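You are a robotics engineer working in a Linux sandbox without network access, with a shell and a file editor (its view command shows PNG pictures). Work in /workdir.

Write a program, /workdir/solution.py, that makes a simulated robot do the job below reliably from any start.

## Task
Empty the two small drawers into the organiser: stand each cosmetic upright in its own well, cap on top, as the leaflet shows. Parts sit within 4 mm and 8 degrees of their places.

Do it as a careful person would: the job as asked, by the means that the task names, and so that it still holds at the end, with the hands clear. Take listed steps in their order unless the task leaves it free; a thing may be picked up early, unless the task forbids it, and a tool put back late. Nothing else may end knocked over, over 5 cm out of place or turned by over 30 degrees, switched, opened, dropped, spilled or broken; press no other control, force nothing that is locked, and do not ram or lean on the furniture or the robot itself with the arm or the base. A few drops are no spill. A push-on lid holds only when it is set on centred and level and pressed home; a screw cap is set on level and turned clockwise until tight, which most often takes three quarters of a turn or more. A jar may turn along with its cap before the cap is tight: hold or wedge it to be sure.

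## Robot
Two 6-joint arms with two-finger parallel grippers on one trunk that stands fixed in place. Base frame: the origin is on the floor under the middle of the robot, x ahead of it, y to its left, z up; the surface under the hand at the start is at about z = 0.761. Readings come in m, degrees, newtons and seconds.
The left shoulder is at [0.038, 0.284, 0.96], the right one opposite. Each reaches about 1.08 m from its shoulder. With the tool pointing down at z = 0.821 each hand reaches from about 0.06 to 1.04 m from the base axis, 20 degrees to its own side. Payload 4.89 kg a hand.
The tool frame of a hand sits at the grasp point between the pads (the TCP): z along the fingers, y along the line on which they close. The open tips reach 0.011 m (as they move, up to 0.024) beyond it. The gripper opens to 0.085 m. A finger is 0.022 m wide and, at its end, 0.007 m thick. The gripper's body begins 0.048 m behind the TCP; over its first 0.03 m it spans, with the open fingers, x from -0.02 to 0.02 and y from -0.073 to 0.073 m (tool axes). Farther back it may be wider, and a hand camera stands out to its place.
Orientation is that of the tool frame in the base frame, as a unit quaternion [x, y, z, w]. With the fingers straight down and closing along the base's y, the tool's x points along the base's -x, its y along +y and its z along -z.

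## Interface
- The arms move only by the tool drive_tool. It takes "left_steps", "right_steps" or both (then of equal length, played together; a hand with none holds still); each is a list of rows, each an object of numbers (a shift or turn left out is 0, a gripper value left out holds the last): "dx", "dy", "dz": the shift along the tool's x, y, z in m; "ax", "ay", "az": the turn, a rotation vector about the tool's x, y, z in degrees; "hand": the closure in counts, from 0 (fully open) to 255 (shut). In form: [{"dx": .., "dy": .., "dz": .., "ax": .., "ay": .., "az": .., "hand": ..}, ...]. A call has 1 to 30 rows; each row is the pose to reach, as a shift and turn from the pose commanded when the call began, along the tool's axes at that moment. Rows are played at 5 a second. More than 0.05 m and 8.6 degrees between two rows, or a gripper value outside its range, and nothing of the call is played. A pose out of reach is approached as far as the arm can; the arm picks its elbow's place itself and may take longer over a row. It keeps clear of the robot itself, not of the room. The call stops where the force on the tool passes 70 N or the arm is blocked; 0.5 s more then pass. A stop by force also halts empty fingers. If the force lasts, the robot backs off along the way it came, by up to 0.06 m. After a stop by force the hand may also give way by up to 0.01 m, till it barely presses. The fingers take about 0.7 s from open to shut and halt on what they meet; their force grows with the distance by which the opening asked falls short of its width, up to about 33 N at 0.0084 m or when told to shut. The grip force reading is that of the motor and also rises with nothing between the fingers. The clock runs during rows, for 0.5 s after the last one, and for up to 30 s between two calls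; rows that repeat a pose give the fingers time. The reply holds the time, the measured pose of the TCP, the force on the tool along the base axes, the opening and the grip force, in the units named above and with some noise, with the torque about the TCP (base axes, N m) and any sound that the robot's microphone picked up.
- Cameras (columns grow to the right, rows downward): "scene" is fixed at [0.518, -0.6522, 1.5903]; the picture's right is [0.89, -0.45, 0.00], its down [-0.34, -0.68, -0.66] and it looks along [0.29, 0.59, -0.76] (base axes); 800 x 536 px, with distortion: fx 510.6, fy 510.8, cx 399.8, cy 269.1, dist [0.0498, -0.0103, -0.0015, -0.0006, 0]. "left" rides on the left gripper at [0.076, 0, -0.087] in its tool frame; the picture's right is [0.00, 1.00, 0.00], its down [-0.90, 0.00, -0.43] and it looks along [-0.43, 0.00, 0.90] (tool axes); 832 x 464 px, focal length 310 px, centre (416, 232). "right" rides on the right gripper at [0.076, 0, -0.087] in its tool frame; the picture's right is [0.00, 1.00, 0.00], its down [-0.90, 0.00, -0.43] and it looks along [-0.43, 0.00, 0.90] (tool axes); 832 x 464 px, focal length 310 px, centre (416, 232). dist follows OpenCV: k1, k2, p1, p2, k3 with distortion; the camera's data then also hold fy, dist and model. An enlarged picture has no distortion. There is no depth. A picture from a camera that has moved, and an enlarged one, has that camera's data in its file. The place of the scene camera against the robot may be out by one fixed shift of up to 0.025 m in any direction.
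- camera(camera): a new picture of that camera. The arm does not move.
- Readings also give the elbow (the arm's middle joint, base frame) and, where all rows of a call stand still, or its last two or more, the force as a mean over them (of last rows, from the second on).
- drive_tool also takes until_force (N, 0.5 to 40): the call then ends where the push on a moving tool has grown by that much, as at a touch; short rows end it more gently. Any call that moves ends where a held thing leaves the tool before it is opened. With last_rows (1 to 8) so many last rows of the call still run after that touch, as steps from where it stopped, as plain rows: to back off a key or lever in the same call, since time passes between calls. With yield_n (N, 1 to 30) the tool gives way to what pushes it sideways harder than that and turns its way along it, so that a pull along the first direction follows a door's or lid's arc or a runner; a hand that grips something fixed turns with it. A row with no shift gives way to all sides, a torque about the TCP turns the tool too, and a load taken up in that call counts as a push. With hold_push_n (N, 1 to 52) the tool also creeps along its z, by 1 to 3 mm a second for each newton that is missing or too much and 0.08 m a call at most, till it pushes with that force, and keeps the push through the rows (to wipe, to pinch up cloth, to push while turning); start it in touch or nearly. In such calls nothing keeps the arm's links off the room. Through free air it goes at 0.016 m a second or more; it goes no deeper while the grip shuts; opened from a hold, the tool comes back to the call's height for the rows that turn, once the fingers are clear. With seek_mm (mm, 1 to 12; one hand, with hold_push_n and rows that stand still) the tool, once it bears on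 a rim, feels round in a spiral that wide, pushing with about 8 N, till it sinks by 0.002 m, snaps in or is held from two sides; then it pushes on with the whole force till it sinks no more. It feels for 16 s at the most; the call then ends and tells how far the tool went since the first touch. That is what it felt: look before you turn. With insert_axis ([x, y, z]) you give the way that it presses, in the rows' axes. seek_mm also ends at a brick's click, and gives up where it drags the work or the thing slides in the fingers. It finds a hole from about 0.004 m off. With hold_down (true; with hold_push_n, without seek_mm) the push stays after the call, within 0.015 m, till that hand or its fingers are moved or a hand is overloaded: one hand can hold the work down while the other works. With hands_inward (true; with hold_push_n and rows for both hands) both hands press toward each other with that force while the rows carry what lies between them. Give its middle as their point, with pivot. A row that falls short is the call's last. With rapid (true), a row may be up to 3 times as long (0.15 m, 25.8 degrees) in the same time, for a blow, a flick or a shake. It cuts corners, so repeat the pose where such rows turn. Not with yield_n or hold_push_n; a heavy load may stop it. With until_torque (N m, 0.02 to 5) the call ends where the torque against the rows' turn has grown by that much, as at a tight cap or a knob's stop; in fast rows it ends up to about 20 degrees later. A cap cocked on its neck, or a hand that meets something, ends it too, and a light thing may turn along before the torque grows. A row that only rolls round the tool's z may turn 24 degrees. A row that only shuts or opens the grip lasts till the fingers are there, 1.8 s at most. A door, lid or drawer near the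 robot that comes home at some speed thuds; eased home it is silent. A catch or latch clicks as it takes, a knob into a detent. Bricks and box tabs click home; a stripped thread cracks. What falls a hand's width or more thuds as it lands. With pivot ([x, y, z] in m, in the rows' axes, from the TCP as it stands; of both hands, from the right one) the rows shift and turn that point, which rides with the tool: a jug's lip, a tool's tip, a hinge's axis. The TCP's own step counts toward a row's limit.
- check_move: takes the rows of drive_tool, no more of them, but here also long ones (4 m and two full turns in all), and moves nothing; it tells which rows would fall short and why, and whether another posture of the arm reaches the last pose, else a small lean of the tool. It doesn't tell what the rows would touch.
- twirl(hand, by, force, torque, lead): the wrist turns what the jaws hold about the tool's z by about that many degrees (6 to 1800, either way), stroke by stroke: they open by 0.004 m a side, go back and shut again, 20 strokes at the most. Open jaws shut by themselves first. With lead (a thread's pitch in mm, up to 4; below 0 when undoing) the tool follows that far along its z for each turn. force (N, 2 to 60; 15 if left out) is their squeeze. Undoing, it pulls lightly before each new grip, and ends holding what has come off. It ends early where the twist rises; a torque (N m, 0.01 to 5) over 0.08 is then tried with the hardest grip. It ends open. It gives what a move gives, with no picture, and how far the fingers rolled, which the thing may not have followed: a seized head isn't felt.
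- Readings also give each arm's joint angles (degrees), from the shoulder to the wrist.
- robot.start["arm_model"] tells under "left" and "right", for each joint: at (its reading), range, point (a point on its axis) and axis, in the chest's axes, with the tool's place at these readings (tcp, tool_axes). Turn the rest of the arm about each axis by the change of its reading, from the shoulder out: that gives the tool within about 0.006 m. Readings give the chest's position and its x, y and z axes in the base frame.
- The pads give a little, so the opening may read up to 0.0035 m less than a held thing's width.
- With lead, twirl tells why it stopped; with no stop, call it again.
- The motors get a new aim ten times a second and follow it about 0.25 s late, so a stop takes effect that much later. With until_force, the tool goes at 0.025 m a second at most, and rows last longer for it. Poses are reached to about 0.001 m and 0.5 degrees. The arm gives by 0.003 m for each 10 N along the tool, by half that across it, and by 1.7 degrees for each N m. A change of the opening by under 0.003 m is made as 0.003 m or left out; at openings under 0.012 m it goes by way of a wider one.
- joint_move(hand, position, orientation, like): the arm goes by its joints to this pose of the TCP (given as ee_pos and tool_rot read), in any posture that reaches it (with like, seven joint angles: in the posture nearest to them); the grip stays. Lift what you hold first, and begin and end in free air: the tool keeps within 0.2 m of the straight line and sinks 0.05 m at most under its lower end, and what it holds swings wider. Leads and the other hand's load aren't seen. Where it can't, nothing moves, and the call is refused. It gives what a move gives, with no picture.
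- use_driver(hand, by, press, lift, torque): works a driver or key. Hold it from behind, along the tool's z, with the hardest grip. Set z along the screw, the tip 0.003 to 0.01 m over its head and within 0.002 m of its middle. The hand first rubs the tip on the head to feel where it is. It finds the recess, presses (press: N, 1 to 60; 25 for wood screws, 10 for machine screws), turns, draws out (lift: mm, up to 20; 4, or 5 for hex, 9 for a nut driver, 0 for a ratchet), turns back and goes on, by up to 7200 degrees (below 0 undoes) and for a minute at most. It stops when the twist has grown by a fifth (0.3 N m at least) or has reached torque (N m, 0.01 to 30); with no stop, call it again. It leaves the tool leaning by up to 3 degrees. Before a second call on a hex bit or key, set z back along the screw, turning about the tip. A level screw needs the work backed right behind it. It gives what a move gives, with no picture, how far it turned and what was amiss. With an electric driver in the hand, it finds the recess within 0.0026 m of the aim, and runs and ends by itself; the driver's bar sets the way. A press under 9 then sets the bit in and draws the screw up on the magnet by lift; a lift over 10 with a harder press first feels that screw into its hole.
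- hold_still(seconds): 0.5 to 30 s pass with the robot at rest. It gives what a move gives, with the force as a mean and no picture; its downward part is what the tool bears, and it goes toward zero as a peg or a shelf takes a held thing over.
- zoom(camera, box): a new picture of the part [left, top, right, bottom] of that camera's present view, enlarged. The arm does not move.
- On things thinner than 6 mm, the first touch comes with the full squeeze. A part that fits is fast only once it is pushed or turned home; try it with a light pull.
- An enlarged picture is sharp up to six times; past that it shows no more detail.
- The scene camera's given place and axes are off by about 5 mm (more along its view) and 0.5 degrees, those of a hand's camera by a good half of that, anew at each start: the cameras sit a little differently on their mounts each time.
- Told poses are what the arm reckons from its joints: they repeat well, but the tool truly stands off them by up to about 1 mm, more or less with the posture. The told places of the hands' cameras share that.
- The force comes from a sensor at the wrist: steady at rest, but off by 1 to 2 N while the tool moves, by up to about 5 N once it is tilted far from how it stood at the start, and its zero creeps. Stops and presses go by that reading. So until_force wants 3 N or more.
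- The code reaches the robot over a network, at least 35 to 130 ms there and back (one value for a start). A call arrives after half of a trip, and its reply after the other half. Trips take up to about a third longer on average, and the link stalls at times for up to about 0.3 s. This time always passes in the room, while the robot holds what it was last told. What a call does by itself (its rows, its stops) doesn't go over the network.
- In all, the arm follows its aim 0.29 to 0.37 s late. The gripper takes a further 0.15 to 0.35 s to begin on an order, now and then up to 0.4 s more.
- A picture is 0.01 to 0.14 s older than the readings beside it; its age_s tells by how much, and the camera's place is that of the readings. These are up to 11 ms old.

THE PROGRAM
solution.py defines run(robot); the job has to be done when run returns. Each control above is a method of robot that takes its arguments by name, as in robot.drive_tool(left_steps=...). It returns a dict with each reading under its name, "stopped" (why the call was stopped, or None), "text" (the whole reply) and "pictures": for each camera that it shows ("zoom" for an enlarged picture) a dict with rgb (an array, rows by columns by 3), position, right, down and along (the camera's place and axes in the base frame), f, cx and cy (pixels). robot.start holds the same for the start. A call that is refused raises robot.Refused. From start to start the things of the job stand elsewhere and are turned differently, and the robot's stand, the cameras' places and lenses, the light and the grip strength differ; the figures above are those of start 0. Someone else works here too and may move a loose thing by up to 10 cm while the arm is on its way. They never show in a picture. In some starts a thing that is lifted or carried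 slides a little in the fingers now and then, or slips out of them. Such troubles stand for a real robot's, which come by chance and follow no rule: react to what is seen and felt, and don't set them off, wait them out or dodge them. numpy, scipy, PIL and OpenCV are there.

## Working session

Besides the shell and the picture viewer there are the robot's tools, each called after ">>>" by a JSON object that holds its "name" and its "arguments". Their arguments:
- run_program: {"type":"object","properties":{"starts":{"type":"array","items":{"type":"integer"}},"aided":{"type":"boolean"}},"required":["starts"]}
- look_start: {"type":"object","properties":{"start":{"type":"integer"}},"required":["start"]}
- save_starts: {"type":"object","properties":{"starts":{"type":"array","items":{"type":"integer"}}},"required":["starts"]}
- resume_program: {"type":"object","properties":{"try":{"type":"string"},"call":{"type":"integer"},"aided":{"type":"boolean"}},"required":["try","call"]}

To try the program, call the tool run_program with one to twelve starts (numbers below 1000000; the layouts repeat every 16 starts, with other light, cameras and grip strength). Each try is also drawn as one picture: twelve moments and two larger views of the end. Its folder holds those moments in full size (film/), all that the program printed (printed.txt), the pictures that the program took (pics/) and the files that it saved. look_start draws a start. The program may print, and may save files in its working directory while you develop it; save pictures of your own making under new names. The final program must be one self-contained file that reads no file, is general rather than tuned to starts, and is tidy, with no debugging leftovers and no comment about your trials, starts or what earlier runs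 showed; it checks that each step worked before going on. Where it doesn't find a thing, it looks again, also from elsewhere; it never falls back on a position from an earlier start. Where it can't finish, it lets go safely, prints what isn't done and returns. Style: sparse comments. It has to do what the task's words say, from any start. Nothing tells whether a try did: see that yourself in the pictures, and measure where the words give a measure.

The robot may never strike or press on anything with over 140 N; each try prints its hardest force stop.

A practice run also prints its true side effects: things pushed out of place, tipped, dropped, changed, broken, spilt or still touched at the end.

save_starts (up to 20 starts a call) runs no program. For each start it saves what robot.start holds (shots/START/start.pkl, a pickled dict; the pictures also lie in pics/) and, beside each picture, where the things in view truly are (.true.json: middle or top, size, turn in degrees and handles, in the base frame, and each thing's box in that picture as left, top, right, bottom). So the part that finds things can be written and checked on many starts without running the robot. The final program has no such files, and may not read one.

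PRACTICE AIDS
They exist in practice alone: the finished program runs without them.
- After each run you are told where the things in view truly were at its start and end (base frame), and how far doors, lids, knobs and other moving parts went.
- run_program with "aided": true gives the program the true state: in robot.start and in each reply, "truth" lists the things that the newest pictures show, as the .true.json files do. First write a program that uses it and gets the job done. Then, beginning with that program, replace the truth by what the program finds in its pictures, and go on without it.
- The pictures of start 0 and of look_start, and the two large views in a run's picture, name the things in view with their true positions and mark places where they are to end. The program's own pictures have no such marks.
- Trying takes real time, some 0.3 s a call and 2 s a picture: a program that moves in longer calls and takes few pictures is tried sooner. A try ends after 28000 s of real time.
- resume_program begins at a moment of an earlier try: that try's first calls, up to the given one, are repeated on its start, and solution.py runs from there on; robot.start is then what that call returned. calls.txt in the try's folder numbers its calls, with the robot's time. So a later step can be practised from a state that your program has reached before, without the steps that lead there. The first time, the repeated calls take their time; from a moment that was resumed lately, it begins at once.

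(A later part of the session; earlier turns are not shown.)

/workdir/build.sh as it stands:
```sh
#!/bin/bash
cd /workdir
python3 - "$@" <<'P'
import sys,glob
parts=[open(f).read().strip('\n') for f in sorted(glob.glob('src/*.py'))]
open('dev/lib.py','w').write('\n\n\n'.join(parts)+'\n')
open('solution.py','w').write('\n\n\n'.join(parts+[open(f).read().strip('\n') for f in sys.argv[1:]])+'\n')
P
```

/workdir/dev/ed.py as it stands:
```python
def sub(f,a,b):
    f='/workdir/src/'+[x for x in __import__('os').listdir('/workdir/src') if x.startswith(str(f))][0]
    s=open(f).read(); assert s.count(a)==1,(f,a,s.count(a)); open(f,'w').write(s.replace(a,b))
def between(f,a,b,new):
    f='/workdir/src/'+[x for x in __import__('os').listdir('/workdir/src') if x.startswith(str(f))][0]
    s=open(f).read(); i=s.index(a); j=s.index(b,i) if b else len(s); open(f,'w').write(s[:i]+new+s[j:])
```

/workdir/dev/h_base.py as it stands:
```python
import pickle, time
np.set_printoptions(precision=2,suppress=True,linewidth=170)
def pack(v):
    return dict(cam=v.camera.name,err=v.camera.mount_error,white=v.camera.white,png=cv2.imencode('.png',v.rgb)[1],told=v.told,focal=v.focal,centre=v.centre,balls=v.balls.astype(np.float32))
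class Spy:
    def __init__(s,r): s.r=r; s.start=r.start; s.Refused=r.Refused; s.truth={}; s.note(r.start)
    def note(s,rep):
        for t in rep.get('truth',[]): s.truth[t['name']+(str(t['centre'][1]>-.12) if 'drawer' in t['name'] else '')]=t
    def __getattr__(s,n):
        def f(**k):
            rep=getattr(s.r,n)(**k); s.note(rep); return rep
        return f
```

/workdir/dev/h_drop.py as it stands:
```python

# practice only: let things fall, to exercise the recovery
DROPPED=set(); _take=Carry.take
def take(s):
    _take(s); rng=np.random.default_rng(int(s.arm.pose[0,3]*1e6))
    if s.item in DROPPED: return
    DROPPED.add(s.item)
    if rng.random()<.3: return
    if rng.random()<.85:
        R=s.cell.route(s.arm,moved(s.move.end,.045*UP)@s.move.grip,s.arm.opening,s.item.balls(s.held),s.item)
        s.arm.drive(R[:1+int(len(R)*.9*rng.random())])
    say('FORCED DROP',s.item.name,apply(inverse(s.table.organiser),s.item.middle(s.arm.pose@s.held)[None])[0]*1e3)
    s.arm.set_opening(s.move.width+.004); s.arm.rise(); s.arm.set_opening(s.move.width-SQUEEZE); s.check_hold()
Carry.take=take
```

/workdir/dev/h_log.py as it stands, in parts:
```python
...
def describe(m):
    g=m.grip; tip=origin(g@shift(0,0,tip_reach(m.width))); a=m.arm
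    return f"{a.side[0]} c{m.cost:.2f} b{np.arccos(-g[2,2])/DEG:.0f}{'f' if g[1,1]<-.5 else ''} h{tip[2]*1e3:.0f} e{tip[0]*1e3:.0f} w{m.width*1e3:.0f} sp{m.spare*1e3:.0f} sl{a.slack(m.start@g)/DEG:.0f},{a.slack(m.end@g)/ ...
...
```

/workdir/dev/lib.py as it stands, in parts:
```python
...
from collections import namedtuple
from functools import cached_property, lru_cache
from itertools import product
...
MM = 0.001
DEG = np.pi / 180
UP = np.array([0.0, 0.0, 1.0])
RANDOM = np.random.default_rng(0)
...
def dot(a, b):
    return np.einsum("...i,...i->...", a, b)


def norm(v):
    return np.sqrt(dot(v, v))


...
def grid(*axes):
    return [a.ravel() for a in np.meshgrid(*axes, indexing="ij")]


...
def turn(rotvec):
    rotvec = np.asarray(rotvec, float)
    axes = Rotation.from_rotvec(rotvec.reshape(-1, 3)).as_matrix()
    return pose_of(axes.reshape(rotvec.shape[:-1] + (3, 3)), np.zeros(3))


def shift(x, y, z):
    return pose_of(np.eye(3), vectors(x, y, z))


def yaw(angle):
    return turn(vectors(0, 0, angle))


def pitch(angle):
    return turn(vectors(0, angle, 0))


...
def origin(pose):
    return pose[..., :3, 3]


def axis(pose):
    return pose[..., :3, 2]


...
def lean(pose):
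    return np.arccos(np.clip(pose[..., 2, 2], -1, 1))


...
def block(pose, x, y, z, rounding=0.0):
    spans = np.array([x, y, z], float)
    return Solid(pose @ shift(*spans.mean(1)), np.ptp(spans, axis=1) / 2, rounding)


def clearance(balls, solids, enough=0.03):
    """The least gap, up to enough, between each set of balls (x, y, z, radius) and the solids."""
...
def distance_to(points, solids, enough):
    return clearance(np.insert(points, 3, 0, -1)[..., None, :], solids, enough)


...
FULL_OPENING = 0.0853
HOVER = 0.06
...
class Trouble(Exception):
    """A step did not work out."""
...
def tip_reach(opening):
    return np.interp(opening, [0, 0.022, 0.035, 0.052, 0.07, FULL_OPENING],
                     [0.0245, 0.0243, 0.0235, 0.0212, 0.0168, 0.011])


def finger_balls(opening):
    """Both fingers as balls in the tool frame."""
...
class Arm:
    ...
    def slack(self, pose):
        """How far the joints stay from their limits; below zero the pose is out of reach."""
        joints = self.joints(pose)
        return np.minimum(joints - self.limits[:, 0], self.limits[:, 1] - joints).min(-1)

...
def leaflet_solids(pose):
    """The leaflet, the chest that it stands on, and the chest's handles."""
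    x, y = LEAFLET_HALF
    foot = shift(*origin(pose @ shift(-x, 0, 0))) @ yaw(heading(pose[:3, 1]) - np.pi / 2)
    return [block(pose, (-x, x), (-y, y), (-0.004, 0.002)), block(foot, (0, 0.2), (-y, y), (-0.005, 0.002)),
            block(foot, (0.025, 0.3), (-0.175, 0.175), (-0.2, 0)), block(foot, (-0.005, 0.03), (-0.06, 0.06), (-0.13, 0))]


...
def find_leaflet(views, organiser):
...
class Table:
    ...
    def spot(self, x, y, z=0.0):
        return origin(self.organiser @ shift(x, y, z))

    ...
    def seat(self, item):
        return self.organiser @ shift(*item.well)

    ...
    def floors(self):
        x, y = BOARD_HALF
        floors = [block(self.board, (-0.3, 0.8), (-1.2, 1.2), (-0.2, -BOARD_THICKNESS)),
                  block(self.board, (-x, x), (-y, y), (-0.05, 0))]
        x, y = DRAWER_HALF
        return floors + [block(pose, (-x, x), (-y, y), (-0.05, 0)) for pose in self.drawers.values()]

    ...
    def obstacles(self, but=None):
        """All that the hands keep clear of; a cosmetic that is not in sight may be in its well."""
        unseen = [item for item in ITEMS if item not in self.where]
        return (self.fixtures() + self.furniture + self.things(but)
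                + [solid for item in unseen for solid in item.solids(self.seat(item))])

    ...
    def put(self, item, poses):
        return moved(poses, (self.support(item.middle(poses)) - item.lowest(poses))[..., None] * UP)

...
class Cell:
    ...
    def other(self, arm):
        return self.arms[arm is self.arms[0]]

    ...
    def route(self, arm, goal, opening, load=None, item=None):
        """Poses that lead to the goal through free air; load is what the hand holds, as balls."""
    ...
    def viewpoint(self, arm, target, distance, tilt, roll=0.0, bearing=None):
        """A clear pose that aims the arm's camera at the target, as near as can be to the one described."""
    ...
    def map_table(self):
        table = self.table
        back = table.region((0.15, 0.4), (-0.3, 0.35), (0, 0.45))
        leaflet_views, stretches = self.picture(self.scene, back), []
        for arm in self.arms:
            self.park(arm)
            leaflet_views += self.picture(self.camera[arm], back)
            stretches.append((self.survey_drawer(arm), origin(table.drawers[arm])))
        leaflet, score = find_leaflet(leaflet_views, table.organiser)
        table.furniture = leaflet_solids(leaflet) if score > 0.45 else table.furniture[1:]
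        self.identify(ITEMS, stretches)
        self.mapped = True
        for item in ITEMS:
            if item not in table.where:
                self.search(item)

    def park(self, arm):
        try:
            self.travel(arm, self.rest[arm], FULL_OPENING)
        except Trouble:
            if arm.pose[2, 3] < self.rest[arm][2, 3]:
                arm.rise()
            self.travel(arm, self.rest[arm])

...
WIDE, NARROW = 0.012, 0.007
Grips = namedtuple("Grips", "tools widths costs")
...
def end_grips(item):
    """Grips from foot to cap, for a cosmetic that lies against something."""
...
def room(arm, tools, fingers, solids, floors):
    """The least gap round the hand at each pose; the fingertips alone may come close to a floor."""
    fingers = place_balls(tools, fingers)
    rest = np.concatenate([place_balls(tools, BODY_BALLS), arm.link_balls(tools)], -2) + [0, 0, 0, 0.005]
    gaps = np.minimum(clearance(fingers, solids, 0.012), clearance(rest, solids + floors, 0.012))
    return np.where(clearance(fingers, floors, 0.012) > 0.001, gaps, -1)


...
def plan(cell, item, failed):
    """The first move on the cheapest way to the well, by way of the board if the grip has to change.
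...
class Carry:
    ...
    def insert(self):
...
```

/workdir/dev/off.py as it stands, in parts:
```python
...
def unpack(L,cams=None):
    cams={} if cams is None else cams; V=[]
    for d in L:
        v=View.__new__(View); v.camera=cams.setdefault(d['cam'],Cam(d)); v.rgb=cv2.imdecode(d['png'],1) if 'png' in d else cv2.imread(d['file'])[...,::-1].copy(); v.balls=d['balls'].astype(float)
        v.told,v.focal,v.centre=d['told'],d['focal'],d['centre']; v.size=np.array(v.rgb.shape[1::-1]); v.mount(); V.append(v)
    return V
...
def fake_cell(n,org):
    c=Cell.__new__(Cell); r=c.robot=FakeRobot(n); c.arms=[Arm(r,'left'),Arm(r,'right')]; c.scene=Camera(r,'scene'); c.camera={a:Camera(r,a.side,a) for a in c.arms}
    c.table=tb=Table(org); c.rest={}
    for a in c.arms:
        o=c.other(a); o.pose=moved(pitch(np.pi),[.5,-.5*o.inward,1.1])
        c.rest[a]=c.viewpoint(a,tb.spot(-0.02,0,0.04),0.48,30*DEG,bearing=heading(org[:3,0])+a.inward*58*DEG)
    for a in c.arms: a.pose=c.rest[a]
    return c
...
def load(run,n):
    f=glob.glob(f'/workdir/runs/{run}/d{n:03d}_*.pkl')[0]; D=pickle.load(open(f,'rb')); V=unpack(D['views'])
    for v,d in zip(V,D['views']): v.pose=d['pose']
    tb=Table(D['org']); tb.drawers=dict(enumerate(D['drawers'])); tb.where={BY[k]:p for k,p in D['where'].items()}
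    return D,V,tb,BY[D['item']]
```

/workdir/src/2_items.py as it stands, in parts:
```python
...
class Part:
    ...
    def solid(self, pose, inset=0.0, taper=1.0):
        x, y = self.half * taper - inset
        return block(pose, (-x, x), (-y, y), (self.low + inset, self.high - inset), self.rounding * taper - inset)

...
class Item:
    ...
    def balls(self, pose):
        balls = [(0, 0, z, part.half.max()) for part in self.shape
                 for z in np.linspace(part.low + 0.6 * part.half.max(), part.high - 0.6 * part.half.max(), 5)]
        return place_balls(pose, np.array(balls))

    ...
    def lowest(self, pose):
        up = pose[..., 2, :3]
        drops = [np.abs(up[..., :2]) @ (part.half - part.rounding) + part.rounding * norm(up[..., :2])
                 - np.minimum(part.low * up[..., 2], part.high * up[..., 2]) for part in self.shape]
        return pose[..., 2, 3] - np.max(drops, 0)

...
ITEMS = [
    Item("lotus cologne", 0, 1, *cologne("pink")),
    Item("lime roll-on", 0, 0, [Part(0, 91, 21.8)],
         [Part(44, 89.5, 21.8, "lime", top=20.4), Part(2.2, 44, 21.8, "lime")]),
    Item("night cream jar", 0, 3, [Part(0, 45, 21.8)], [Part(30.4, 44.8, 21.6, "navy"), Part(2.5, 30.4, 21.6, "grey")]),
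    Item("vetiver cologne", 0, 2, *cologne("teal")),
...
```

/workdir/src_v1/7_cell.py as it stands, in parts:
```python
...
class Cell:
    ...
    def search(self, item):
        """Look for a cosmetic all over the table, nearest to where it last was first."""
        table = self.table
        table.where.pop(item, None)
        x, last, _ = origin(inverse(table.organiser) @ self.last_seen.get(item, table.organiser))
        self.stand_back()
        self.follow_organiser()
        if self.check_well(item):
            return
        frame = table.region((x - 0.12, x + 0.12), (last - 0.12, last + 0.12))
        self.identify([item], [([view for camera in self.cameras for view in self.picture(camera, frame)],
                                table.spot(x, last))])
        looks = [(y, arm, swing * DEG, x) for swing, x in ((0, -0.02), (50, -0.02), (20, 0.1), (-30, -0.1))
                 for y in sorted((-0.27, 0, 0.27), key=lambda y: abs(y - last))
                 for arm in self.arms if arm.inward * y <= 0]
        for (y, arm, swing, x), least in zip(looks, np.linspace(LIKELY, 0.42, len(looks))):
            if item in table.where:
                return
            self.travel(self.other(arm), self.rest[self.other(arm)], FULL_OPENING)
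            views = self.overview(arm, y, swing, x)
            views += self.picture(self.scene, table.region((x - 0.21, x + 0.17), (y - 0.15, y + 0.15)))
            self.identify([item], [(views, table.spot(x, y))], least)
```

```bash
cd /workdir && python3 - <<'E'
import sys; sys.path.insert(0,'dev')
from ed import *
sub(7,'''                if item not in table.where:
                    self.park(self.other(arm))
''','''                if item in table.where:
                    return
                with suppress(Trouble):
                    self.park(self.other(arm))
''')
sub(0,'from functools','from contextlib import suppress\nfrom functools')
E
./build.sh dev/h_base.py dev/h_log.py dev/h_drop.py; python3 -c "import solution"
cat > dev/t27.py <<'E'
from off import *
for f in sorted(glob.glob('runs/00[67]_start*/survey.pkl')):
    n=int(f.split('start')[1].split('/')[0]); D=pickle.load(open(f,'rb')); org=D['org']; c=fake_cell(n,org); tb=c.table
    tb.furniture=leaflet_solids(find_leaflet(unpack(D['leaf']),org)[0]); s=''
    for swing,x in ((0,-.02),(20,.1),(50,-.02),(-30,-.1)):
        for y in (-.27,0,.27):
            for a in c.arms:
                if a.inward*y>0: continue
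                c.other(a).pose=c.rest[c.other(a)]
                try: p=c.viewpoint(a,tb.spot(x,y),.42,abs(swing)*DEG/5,bearing=a.inward*swing*DEG); c.route(a,p,.085); a.pose=p
                except Trouble as e: s+=f' [{swing} {x} {y} {e}]'
    print(n,s,end=';')
E
python3 dev/t27.py
cat > an2.sh <<'E'
#!/bin/bash
for d in /workdir/runs/$1_*; do echo "== $(basename $d)"; grep -E "^[A-Za-z]|STOP|ENDS|DRAG|FORCED|SEARCH done|SLID|MEASURE|END|Error|short ([3-9]|1[0-9])" $d/printed.txt | grep -v "has left the fingers" | sed -E 's/  */ /g; s/drive_tool //; s/array//g; s/: the force on.*//; s/stopped in //; s/ (nail varnish|lip balm|cologne|oil roller|cream jar|roll-on)//; s/([0-9]{2})\.[0-9]* */\1/g; s/[()]//g; s/FORCED //; s/SEARCH done/->/' | cut -c1-${2:-110} | head -${3:-45}; done
E
chmod +x an2.sh
```

```text
2 ;6 ;17 ;19 ;20 ;21 ;23 ;24 ;25 ;26 ;27 ;28 ;30 ;31 ;
```

>>> {"name": "run_program", "arguments": {"starts": [2,8,13], "aided": true}}

```text
start 2: the program ran to its end; ended at 877 s after 539 calls; force stops 0; side effects: none; picture: runs/017_start2/film.png
truly, at the start (base frame, m): cosmetics organiser middle [0.901, -0.146, 0.795], turned -90.0 degrees; banana lip balm middle [0.763, -0.415, 0.781], turned -86.0 degrees; blueberry lip balm middle [0.77, 0.201, 0.781], turned -93.0 degrees; melon lip balm middle [0.764, 0.054, 0.781], turned -85.0 degrees; brick lipstick middle [0.766, -0.343, 0.781], turned -96.0 degrees; lilac nail varnish middle [0.9, -0.493, 0.811], turned -120.0 degrees; mint nail varnish middle [1.058, 0.019, 0.772], turned -59.0 degrees; apricot nail varnish middle [0.765, -0.492, 0.811], turned -70.0 degrees; musk oil roller middle [0.77, 0.125, 0.783], turned -89.0 degrees; lime roll-on middle [0.903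, -0.418, 0.818], turned -120.0 degrees; lotus cologne middle [0.887, -0.343, 0.781], turned -88.0 degrees; vetiver cologne middle [0.893, 0.051, 0.781], turned -92.0 degrees; night cream jar middle [0.921, 0.17, 0.795], turned -7.0 degrees; small drawer middle [0.821, 0.127, 0.79], turned -90.0 degrees; small drawer middle [0.817, -0.417, 0.79], turned -90.0 degrees; checked cloth middle [0.975, 0.393, 0.765], its own corners [[0.871, 0.281, 0.765], [1.077, 0.282, 0.765], [1.073, 0.496, 0.767], [0.865, 0.492, 0.764]], 98% lying open
truly, at the end (base frame, m): cosmetics organiser middle [0.901, -0.146, 0.795], turned -90.0 degrees; banana lip balm middle [0.847, -0.064, 0.81], turned -88.0 degrees; blueberry lip balm middle [0.847, -0.119, 0.81], turned -49.0 degrees; melon lip balm middle [0.847, -0.172, 0.81], turned -43.0 degrees; brick lipstick middle [0.846, -0.226, 0.805], turned 6.0 degrees; lilac nail varnish middle [0.902, -0.065, 0.826], turned -86.0 degrees; mint nail varnish middle [0.902, -0.12, 0.826], turned -109.0 degrees; apricot nail varnish middle [0.9, -0.172, 0.826], turned -13.0 degrees; musk oil roller middle [0.9, -0.227, 0.82], turned -84.0 degrees; lime roll-on middle [0.956, -0.065, 0.848], turned -47.0 degrees; lotus cologne middle [0.954, -0.12, 0.852], turned -90.0 degrees; vetiver cologne middle [0.955, -0.172, 0.852], turned -91.0 degrees; night cream jar middle [0.954, -0.227, 0.825], turned -170.0 degrees; small drawer middle [0.821, 0.127, 0.79], turned -90.0 degrees; small drawer middle [0.817, -0.417, 0.79], turned -90.0 degrees; face wash tube cap middle [0.896, -0.6, 0.793], turned 88.0 degrees
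truly, parts that move: upper vanity chest drawer slides from 0 (shut) to 150 (open) mm: 0 at the start, 0 to 0 on the way, 0 at the end; lower vanity chest drawer slides from 0 (shut) to 150 (open) mm: 0 at the start, 0 to 0 on the way, 0 at the end

start 8: the program ran to its end; ended at 867 s after 580 calls; force stops 0; side effects: none; picture: runs/017_start8/film.png
truly, at the start (base frame, m): cosmetics organiser middle [0.891, -0.216, 0.802], turned -93.0 degrees; banana lip balm middle [0.743, -0.479, 0.788], turned -89.0 degrees; blueberry lip balm middle [0.773, 0.135, 0.788], turned -96.0 degrees; melon lip balm middle [0.762, -0.011, 0.788], turned -88.0 degrees; brick lipstick middle [0.749, -0.408, 0.788], turned -99.0 degrees; lilac nail varnish middle [0.877, -0.562, 0.818], turned -123.0 degrees; mint nail varnish middle [0.981, 0.044, 0.813], turned -146.0 degrees; apricot nail varnish middle [0.742, -0.556, 0.818], turned -73.0 degrees; musk oil roller middle [0.771, 0.06, 0.79], turned -92.0 degrees; lime roll-on middle [0.883, -0.488, 0.824], turned -123.0 degrees; lotus cologne middle [0.87, -0.412, 0.788], turned -91.0 degrees; vetiver cologne middle [0.89, -0.019, 0.788], turned -95.0 degrees; night cream jar middle [0.881, 0.087, 0.801], turned -130.0 degrees; small drawer middle [0.797, -0.484, 0.797], turned -93.0 degrees; grey work board middle [0.813, -0.212, 0.771], turned -93.0 degrees; face wash tube cap middle [0.869, -0.669, 0.8], turned 85.0 degrees
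truly, at the end (base frame, m): cosmetics organiser middle [0.891, -0.216, 0.802], turned -93.0 degrees; banana lip balm middle [0.841, -0.132, 0.817], turned -89.0 degrees; blueberry lip balm middle [0.839, -0.187, 0.817], turned -66.0 degrees; melon lip balm middle [0.837, -0.24, 0.817], turned 121.0 degrees; brick lipstick middle [0.833, -0.295, 0.812], turned -81.0 degrees; lilac nail varnish middle [0.895, -0.135, 0.833], turned -91.0 degrees; mint nail varnish middle [0.893, -0.188, 0.833], turned -168.0 degrees; apricot nail varnish middle [0.89, -0.243, 0.833], turned -57.0 degrees; musk oil roller middle [0.888, -0.297, 0.827], turned -81.0 degrees; lime roll-on middle [0.949, -0.138, 0.854], turned 1.0 degrees; lotus cologne middle [0.947, -0.192, 0.859], turned -93.0 degrees; vetiver cologne middle [0.944, -0.244, 0.859], turned -92.0 degrees; night cream jar middle [0.941, -0.299, 0.831], turned -142.0 degrees; small drawer middle [0.822, 0.06, 0.797], turned -93.0 degrees; small drawer middle [0.797, -0.484, 0.797], turned -93.0 degrees; grey work board middle [0.813, -0.212, 0.771], turned -93.0 degrees
truly, parts that move: upper vanity chest drawer slides from 0 (shut) to 150 (open) mm: 0 at the start, 0 to 0 on the way, 0 at the end; lower vanity chest drawer slides from 0 (shut) to 150 (open) mm: 0 at the start, 0 to 0 on the way, 0 at the end

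start 13: the program ran to its end; ended at 994 s after 718 calls; force stops 0; side effects: none; picture: runs/017_start13/film.png
truly, at the start (base frame, m): cosmetics organiser middle [0.902, -0.081, 0.795], turned -92.0 degrees; banana lip balm middle [0.758, -0.347, 0.782], turned -88.0 degrees; blueberry lip balm middle [0.779, 0.268, 0.782], turned -95.0 degrees; melon lip balm middle [0.771, 0.122, 0.782], turned -87.0 degrees; brick lipstick middle [0.763, -0.276, 0.781], turned -98.0 degrees; lilac nail varnish middle [0.893, -0.428, 0.811], turned -122.0 degrees; mint nail varnish middle [0.916, 0.16, 0.811], turned -12.0 degrees; apricot nail varnish middle [0.758, -0.424, 0.811], turned -72.0 degrees; musk oil roller middle [0.778, 0.193, 0.783], turned -91.0 degrees; lime roll-on middle [0.898, -0.353, 0.818], turned -122.0 degrees; lotus cologne middle [0.884, -0.278, 0.781], turned -90.0 degrees; vetiver cologne middle [0.899, 0.116, 0.781], turned -94.0 degrees; night cream jar middle [0.879, 0.259, 0.795], turned 54.0 degrees; small drawer middle [0.829, 0.193, 0.79], turned -92.0 degrees; small drawer middle [0.812, -0.351, 0.79], turned -92.0 degrees; grey work board middle [0.824, -0.079, 0.764], turned -92.0 degrees
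truly, at the end (base frame, m): cosmetics organiser middle [0.902, -0.081, 0.795], turned -92.0 degrees; banana lip balm middle [0.852, 0.002, 0.811], turned -88.0 degrees; blueberry lip balm middle [0.85, -0.053, 0.811], turned -93.0 degrees; melon lip balm middle [0.848, -0.107, 0.811], turned -88.0 degrees; brick lipstick middle [0.859, -0.202, 0.777], turned -85.0 degrees; lilac nail varnish middle [0.905, 0.0, 0.826], turned -108.0 degrees; mint nail varnish middle [0.904, -0.054, 0.826], turned -19.0 degrees; apricot nail varnish middle [0.901, -0.108, 0.826], turned -47.0 degrees; musk oil roller middle [0.9, -0.163, 0.821], turned -114.0 degrees; lime roll-on middle [0.96, -0.002, 0.848], turned -71.0 degrees; lotus cologne middle [0.957, -0.056, 0.852], turned -92.0 degrees; vetiver cologne middle [0.957, -0.111, 0.852], turned -93.0 degrees; night cream jar middle [0.955, -0.164, 0.825], turned 154.0 degrees; small drawer middle [0.812, -0.351, 0.79], turned -92.0 degrees; small drawer middle [0.829, 0.193, 0.79], turned -92.0 degrees; face wash tube cap middle [0.891, -0.539, 0.793], turned 86.0 degrees
truly, parts that move: upper vanity chest drawer slides from 0 (shut) to 150 (open) mm: 0 at the start, 0 to 0 on the way, 0 at the end; lower vanity chest drawer slides from 0 (shut) to 150 (open) mm: 0 at the start, 0 to 0 on the way, 0 at the end
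```

```bash
cd /workdir && ./an2.sh 017
```

```text
== 017_start13
[ 99] DROP lotus [-114-6674]
[ 120] -> [-117, -72, 22], [ 0.85, -0.44, 0.28], 'err [ 0.44 0.44 -0.64] lean 73/73'
[ 172] DROP lime [ 0.41 79138]
[ 184] -> [-1.37, 80, 86], [0., 0., 1.], 'err [-0.83 -0.16 -0.62] lean 0.0/0'
[ 232] DROP night [-27-83122]
[ 244] -> [-157, -116, 21], [0.96, 0.29, 0. ], 'err [-0.1 0.36 -0.32] lean 90/90'
[ 252] night r c1.84 b90 h22 e13 w45 sp7 sl64,59 S ENDS
[ 461] DROP musk [-797292]
[ 472] -> [-171, 82, 10], [1. , 0.08, 0. ], 'err [-0.33 0.02 -0.22] lean 90/90'
[ 561] DROP blueberry [-13434697]
[ 572] -> [-127, 344, 14], [ 1. , -0.09, 0. ], 'err [-1.06 -0.08 -0.82] lean 90/90'
[ 661] DROP brick lipstick [ -82-12596]
[ 672] -> [ -39, -122, 9.2 ], [1. , 0.08, 0. ], 'err [-0.03 -0.14 -0.92] lean 90/90'
brick lipstick: there is no room to take hold of it
[ 688] -> [ -39, -127, 9.2 ], [ 0.99, -0.1 , 0. ], 'err [-0.11 -5.14 -0.92] lean 90/90'
[ 699] brick lipstick r c2.93 b90 h33 e7 w66 sp7 sl50,58 S ENDS
brick lipstick: there is no room to take hold of it
[ 716] -> [ -39, -122, 9.2 ], [1. , 0.08, 0. ], 'err [-0.31 -0.39 -0.92] lean 90/90'
brick lipstick: there is no room to take hold of it
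[ 734] -> [ -39, -122, 9.2 ], [1. , 0.08, 0. ], 'err [ 0.3 -0.19 -0.92] lean 90/90'
brick lipstick: there is no room to take hold of it
[ 785] -> [ -39, -122, 9.2 ], [1. , 0.09, 0. ], 'err [-0.05 -0.63 -0.92] lean 90/90'
brick lipstick: there is no room to take hold of it
[ 811] -> [ -39, -122, 9.2 ], [0.99, 0.11, 0. ], 'err [ 0.09 0.04 -0.92] lean 90/90'
brick lipstick: there is no room to take hold of it
[ 829] -> [ -39, -121, 9.2 ], [0.99, 0.11, 0. ], 'err [-0.08 0.29 -0.92] lean 90/90'
brick lipstick: there is no room to take hold of it
[ 846] -> [ -40, -122, 9.57], [ 1. , 0.09, -0. ], 'err [-0.1 -0.61 -0.55] lean 90/90'
brick lipstick: there is no room to take hold of it
[ 863] -> [ -40, -122, 9.69], [ 1. , 0.08, -0. ], 'err [-0.29 -0.49 -0.43] lean 90/90'
brick lipstick: there is no room to take hold of it
[ 880] -> [ -39, -121, 9.2 ], [0.99, 0.11, 0. ], 'err [-0.05 0.31 -0.92] lean 90/90'
brick lipstick: there is no room to take hold of it
[ 907] -> [ -39, -121, 9.2 ], [1. , 0.09, 0. ], 'err [-0.28 0.33 -0.92] lean 90/90'
brick lipstick: there is no room to take hold of it
[ 924] -> [ -39, -122, 9.2 ], [1. , 0.09, 0. ], 'err [ 0.08 -0.81 -0.92] lean 90/90'
brick lipstick: there is no room to take hold of it
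[ 942] -> [ -39, -122, 9.2 ], [1. , 0.09, 0. ], 'err [ 0.01 -0.45 -0.92] lean 90/90'
brick lipstick: there is no room to take hold of it
[ 968] -> [ -40, -121, 9.2 ], [1. , 0.09, 0. ], 'err [-0.38 0.49 -0.92] lean 90/90'
brick lipstick: there is no room to take hold of it
Not done: the brick lipstick is not in its well.
[ 985] END real 1510 cpu 246
== 017_start2
[ 100] DROP lotus [-114-6573]
[ 129] -> [-110, -66, 24], [0.95, 0.06, 0.32], 'err [-0.06 0.37 -0.12] lean 71/71'
[ 209] DROP night [-7021086]
[ 219] -> [-108, 218, 26], [-0.99, 0.12, 0. ], 'err [0.35 0.64 0.23] lean 90/90'
[ 309] DROP vetiver [ -9.56 19874]
[ 320] -> [ -8.95, 199, 14], [ 1. , -0.06, 0. ], 'err [0.14 0.18 0.43] lean 90/90'
[ 475] DROP lilac [ -37-346104]
[ 486] -> [ -39, -346, 44], [0., 0., 1.], 'err [-0.19 -0.47 0.43] lean 0.0/0'
[ 550] DROP musk [-3924111]
[ 561] -> [-172, 7.1 , 10], [1. , 0.06, 0. ], 'err [-0.02 -0.65 0.33] lean 90/90'
[ 618] DROP apricot [-40-27103]
[ 628] -> [-41, -36, 65], [0., 0., 1.], 'err [-0.43 -0.72 0.43] lean 0.0/0'
[ 749] DROP brick lipstick [-101-14996]
[ 760] -> [ -85, -224, 14], [ 0.99, -0.14, 0. ], 'err [-0.48 -0.44 -0.37] lean 90/90'
[ 819] DROP melon [-15613869]
[ 829] -> [-296, -176, 3.3 ], [ 0.91, -0.41, 0. ], 'err [-0.67 0.74 0.73] lean 90/90'
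[ 868] END real 1260 cpu 150
== 017_start8
[ 96] -> [ 78, 264, 39], [0., 0., 1.], 'err [-0.39 0.55 -0.75] lean 0.0/0'
[ 114] DROP lotus [-147-2172]
[ 125] -> [-150, -19, 9. ], [1. , 0.08, 0. ], 'err [-1.66 -0.84 -0.75] lean 90/90'
[ 175] DROP lime [-2448145]
[ 186] -> [-24, 48, 86], [0., 0., 1.], 'err [-1.09 0.17 -0.25] lean 0.0/0'
[ 239] DROP night [ 1136487]
[ 250] -> [ -0.87, 361, 27], [0., 0., 1.], 'err [ 0.28 0.5 -0.25] lean 0.0/0'
[ 421] DROP lilac [ -26-204104]
[ 432] -> [ -26, -204, 44], [0., 0., 1.], 'err [ 0.12 0.39 -0.75] lean 0.0/0'
[ 546] DROP apricot [-132-347103]
[ 558] -> [-133, -346, 44], [0., 0., 1.], 'err [-0.41 0.1 -0.75] lean 0.0/0'
[ 612] DROP blueberry [-13434574]
[ 623] -> [-135, 345, 14], [ 1. , -0.1, 0. ], 'err [-0.67 0.12 -0.45] lean 90/90'
[ 677] DROP banana [-136-26974]
[ 688] -> [-133, -270, 14], [1. , 0.03, 0. ], 'err [-1.04 -0.3 -0.45] lean 90/90'
[ 774] DROP melon [-14415469]
[ 784] -> [-144, 191, 14], [0.98, 0.17, 0. ], 'err [-0.53 -0.32 -0.45] lean 90/90'
[ 858] END real 1258 cpu 149
```

```bash
cd /workdir && rm -rf runs/017_*/pics && python3 - <<'E'
import sys; sys.path.insert(0,'dev')
from ed import *
between(8,'def end_grips','@lru_cache(None)\ndef closing','''def end_grips(item):
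    """Grips from foot to cap, for a cosmetic that lies against something."""
    flip, skew, aside, bite = grid((0, np.pi), (0, -5 * DEG, 5 * DEG), np.linspace(-7, 7, 5) * MM,
                                   np.array([1, 4, 7, 13]) * MM)
    tools = (shift(bite, aside, item.length / 2) @ pitch(np.pi / 2) @ yaw(np.pi / 2 + flip + skew)
             @ shift(0, 0, -tip_reach(item.length)))
    costs = 1.5 + 8 * np.abs(skew) + 100 * np.abs(aside) + 150 * np.maximum(0.01 - bite, 0)
    fits = (bite < item.half[0]) & (item.length + NARROW < FULL_OPENING)
    return Grips(tools, np.full(len(tools), item.length), np.where(fits, costs, np.inf))


''')
between(8,'def plan_drag',None,'''def ways_out(table, item):
    """The few directions that lead a cosmetic soonest into open space, and how good each is."""
    ways, steps = yaw(np.arange(0, 360, 5) * DEG), np.linspace(0, 0.2, 41)[:, None]
    poses = moved(table.where[item], steps[..., None] * ways[:, :3, 0])
    gaps = clearance(item.balls(poses), table.obstacles(item))
    free = np.minimum.accumulate(gaps) > np.minimum(gaps[0], 0) - 0.003
    merits = np.where(free, gaps - 0.08 * steps, -1)[1:].max(0)
    best = np.argsort(-merits)[:8]
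    return ways[best], merits[best]


def plan_drag(cell, item):
    """An arm, a pose with its shut fingertips on top of the cosmetic, and a stroke toward open space."""
    table, pose = cell.table, cell.table.where[item]
    ways, merits = ways_out(table, item)
    plumb = origin(item.shape[0].solid(pose).pose) + np.arange(0, 0.1, MM)[:, None] * UP
    top = plumb[distance_to(plumb, item.solids(pose), MM) < 0][-1]
    count = 2000
    way, quarters = RANDOM.integers((len(ways), 4), size=(count, 2)).T
    offsets = RANDOM.uniform(-1, 1, (count, 3)) * (0.007, 0.004, 0)
    along = RANDOM.uniform(-0.3, 0.3, (count, 1)) * item.shape[0].high * np.sin(lean(pose)) * axis(pose)
    tilts = RANDOM.normal(0, 8 * DEG, (count, 3)) * (1, 1, 0)
    tips = moved(turn(tilts) @ ways[way] @ yaw(quarters * np.pi / 2), top + along) @ shift(*offsets.T)
    tools, ahead = tips @ shift(0, 0, -tip_reach(0)), ways[way, :3, 0]
    # A round one rolls, and falls behind the fingertips by half their way.
    behind = np.where(quarters % 2, 0.0055, 0.0095) - dot(origin(tips) - top - along, ahead)
    rolling = item.round * np.abs(np.cross(axis(pose), ahead)[:, 2])
    strokes = np.minimum(2 * behind / (rolling + 0.01), 0.04)[:, None] * ahead
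    worth = norm(strokes) + 2 * merits[way] - 0.2 * norm(along) - 0.5 * norm(offsets) - 0.03 * norm(tilts)
    options = []
    for arm in cell.arms:
        solids = table.obstacles(item) + cell.other(arm).solids(cell.rest[cell.other(arm)])
        clear = [(room(arm, poses, finger_balls(0), solids, table.floors()) > 0.001) & (arm.slack(poses) > 5 * DEG)
                 for poses in (moved(tools, by) for by in (HOVER * UP, 0.02 * UP, 0, strokes / 2, strokes))]
        options += [(worth[i] - 0.01 * norm(top - arm.base), arm, tools[i], strokes[i])
                    for i in np.flatnonzero(np.all(clear, 0))]
    if not options or top[2] - item.lowest(pose) > 0.05:
        raise Trouble("there is no room to take hold of it")
    return max(options, key=lambda option: option[0])[1:]
''')
E
./build.sh dev/h_base.py dev/h_log.py dev/h_drop.py
cat > dev/t28.py <<'E'
from off import *
f=sorted(glob.glob('runs/017_start13/d*_loc_bri.pkl'))[-1]; D,V,tb0,it=load('017_start13',int(f.split('/d')[1][:3])); c=fake_cell(13,D['org']); tb=c.table; tb.drawers=dict(zip(c.arms,D['drawers'])); tb.furniture=tb.furniture[1:]
tb.furniture=[block(tb.organiser,(.17,.6),(-.2,.2),(0,.5))]
rng=np.random.default_rng(int(sys.argv[1]))
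for k in range(int(sys.argv[2])):
    i=10 if k==0 else rng.choice([0,3,4,5,6,7,8,9,10,11]); it=ITEMS[i]; tb.where={o:(tb.seat(o) if j<i else shift(0,0,0)) for j,o in enumerate(ITEMS)}
    x,y,a=(-.039,-.122,5) if k==0 else (rng.uniform(-.09,.03),rng.choice([-1,1])*(.126+rng.uniform(-1,1)*(.016-it.half[1])*.7),rng.uniform(-4,4)*it.round+180*rng.integers(2))
    R=tb.organiser@shift(x,y,0)@yaw(a*DEG)@pitch(np.pi/2+it.droop); tb.where[it]=tb.put(it,moved(R,-axis(R)*it.length/2)); s=f'{it.name[:6]} {x*1e3:.0f} {y*1e3:.0f} {a:.0f}'; kind=''; t0=time.time()
    try:
        for d in range(8):
            m=plan(c,it,[])
            if m: kind+='E' if m.width==it.length else 'S'; s+=' '+describe(m)[:22]; break
            arm,st,stroke=plan_drag(c,it); kind+='d'; P=tb.where[it]; al=axis(P)*(stroke@axis(P)); tb.where[it]=tb.put(it,moved(P,al+(stroke-al)*(.5 if it.round else 1))); s+=f' {stroke[0]*1e3:.0f}'
    except Trouble as e: kind+='X'
    print(kind,s,f'{time.time()-t0:.0f}s',flush=True)
E
(OMP_NUM_THREADS=1 timeout 500 python3 dev/t28.py 1 12 > /tmp/a.txt 2>&1) & OMP_NUM_THREADS=1 timeout 500 python3 dev/t28.py 2 12; wait; cat /tmp/a.txt
```

```text
E brick  -39 -122 5 r c4.16 b90 h33 e7 w66 5s
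E brick  -54 -129 -3 r c2.98 b90 h33 e7 w66 6s
E bluebe -3 122 -2 l c4.39 b90 h38 e4 w76 5s
E mint n -23 124 179 l c4.30 b90 h39 e1 w78 5s
E bluebe -39 -130 181 r c3.61 b90 h38 e7 w76 5s
E lilac  -68 -125 180 r c3.04 b90 h39 e4 w78 5s
E brick  3 130 -0 l c4.74 b90 h33 e4 w66 5s
E aprico -77 124 -2 l c4.24 b90 h39 e1 w78 5s
E brick  -8 -127 179 r c3.84 b90 h33 e7 w66 4s
E aprico -19 128 -0 l c5.36 b90 h39 e1 w78 4s
E brick  -16 -126 182 r c4.02 b90 h33 e7 w66 5s
E bluebe -27 -123 177 r c3.58 b90 h38 e4 w76 5s
E brick  -39 -122 5 r c4.16 b90 h33 e7 w66 6s
X musk o 24 123 4 4s
E lilac  -39 -125 180 r c3.03 b90 h39 e4 w78 5s
X lotus  0 -126 0 2s
E banana -54 -123 -1 r c3.12 b90 h38 e7 w76 6s
E melon  -59 -128 -2 r c2.78 b90 h38 e7 w76 6s
X musk o 28 128 180 4s
E melon  -71 -130 0 r c3.04 b90 h38 e7 w76 6s
X vetive -15 -126 180 2s
E musk o -27 -126 -4 r c3.19 b90 h33 e7 w66 4s
E bluebe 12 -124 183 r c4.60 b90 h38 e4 w76 4s
E aprico -29 127 177 l c4.08 b90 h39 e1 w78 5s
```

```bash
cd /workdir && ls src dev runs && wc -l src/*.py && cat build.sh
```

```text
dev:
ed.py
fitorg.py
fitorg2.py
g.py
g2.py
g3.py
g4.py
h_base.py
h_close.py
h_collect.py
h_drop.py
h_log.py
h_wall.py
kin0.py
lib.py
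off.py
org3.pkl
org3b.pkl
show.py
t0.py
t1.py
t10.py
t11.py
t12.py
t13.py
t14.py
t15.py
t16.py
t17.py
t18.py
t19.py
t2.py
t20.py
t21.py
t22.py
t23.py
t24.py
t25.py
t26.py
t27.py
t28.py
t3.py
t4.py
t5.py
t6.py
t7.py
t8.py
t9.py

runs:
002_start3
003_start3
004_start3
005_start3
006_start2
006_start6
007_start17
007_start19
007_start20
007_start21
007_start23
007_start24
007_start25
007_start26
007_start27
007_start28
007_start30
007_start31
008_start17
008_start23
008_start27
008_start28
009_start1
009_start7
010_start1
010_start2
010_start4
010_start7
011_start3
011_start5
011_start6
011_start9
012_start3
012_start5
012_start6
012_start9
013_start32
013_start34
013_start36
013_start40
013_start42
013_start43
013_start44
013_start45
013_start46
013_start47
015_start12
015_start7
016_start0
016_start15
017_start13
017_start2
017_start8

src:
0_head.py
1_geom.py
2_items.py
3_arm.py
4_view.py
5_fixtures.py
6_find.py
7_cell.py
8_plan.py
9_job.py
   19 src/0_head.py
  171 src/1_geom.py
  135 src/2_items.py
  175 src/3_arm.py
  186 src/4_view.py
  201 src/5_fixtures.py
  296 src/6_find.py
  312 src/7_cell.py
  226 src/8_plan.py
  208 src/9_job.py
 1929 total
#!/bin/bash
cd /workdir
python3 - "$@" <<'P'
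import sys,glob
parts=[open(f).read().strip('\n') for f in sorted(glob.glob('src/*.py'))]
open('dev/lib.py','w').write('\n\n\n'.join(parts)+'\n')
open('solution.py','w').write('\n\n\n'.join(parts+[open(f).read().strip('\n') for f in sys.argv[1:]])+'\n')
P
```

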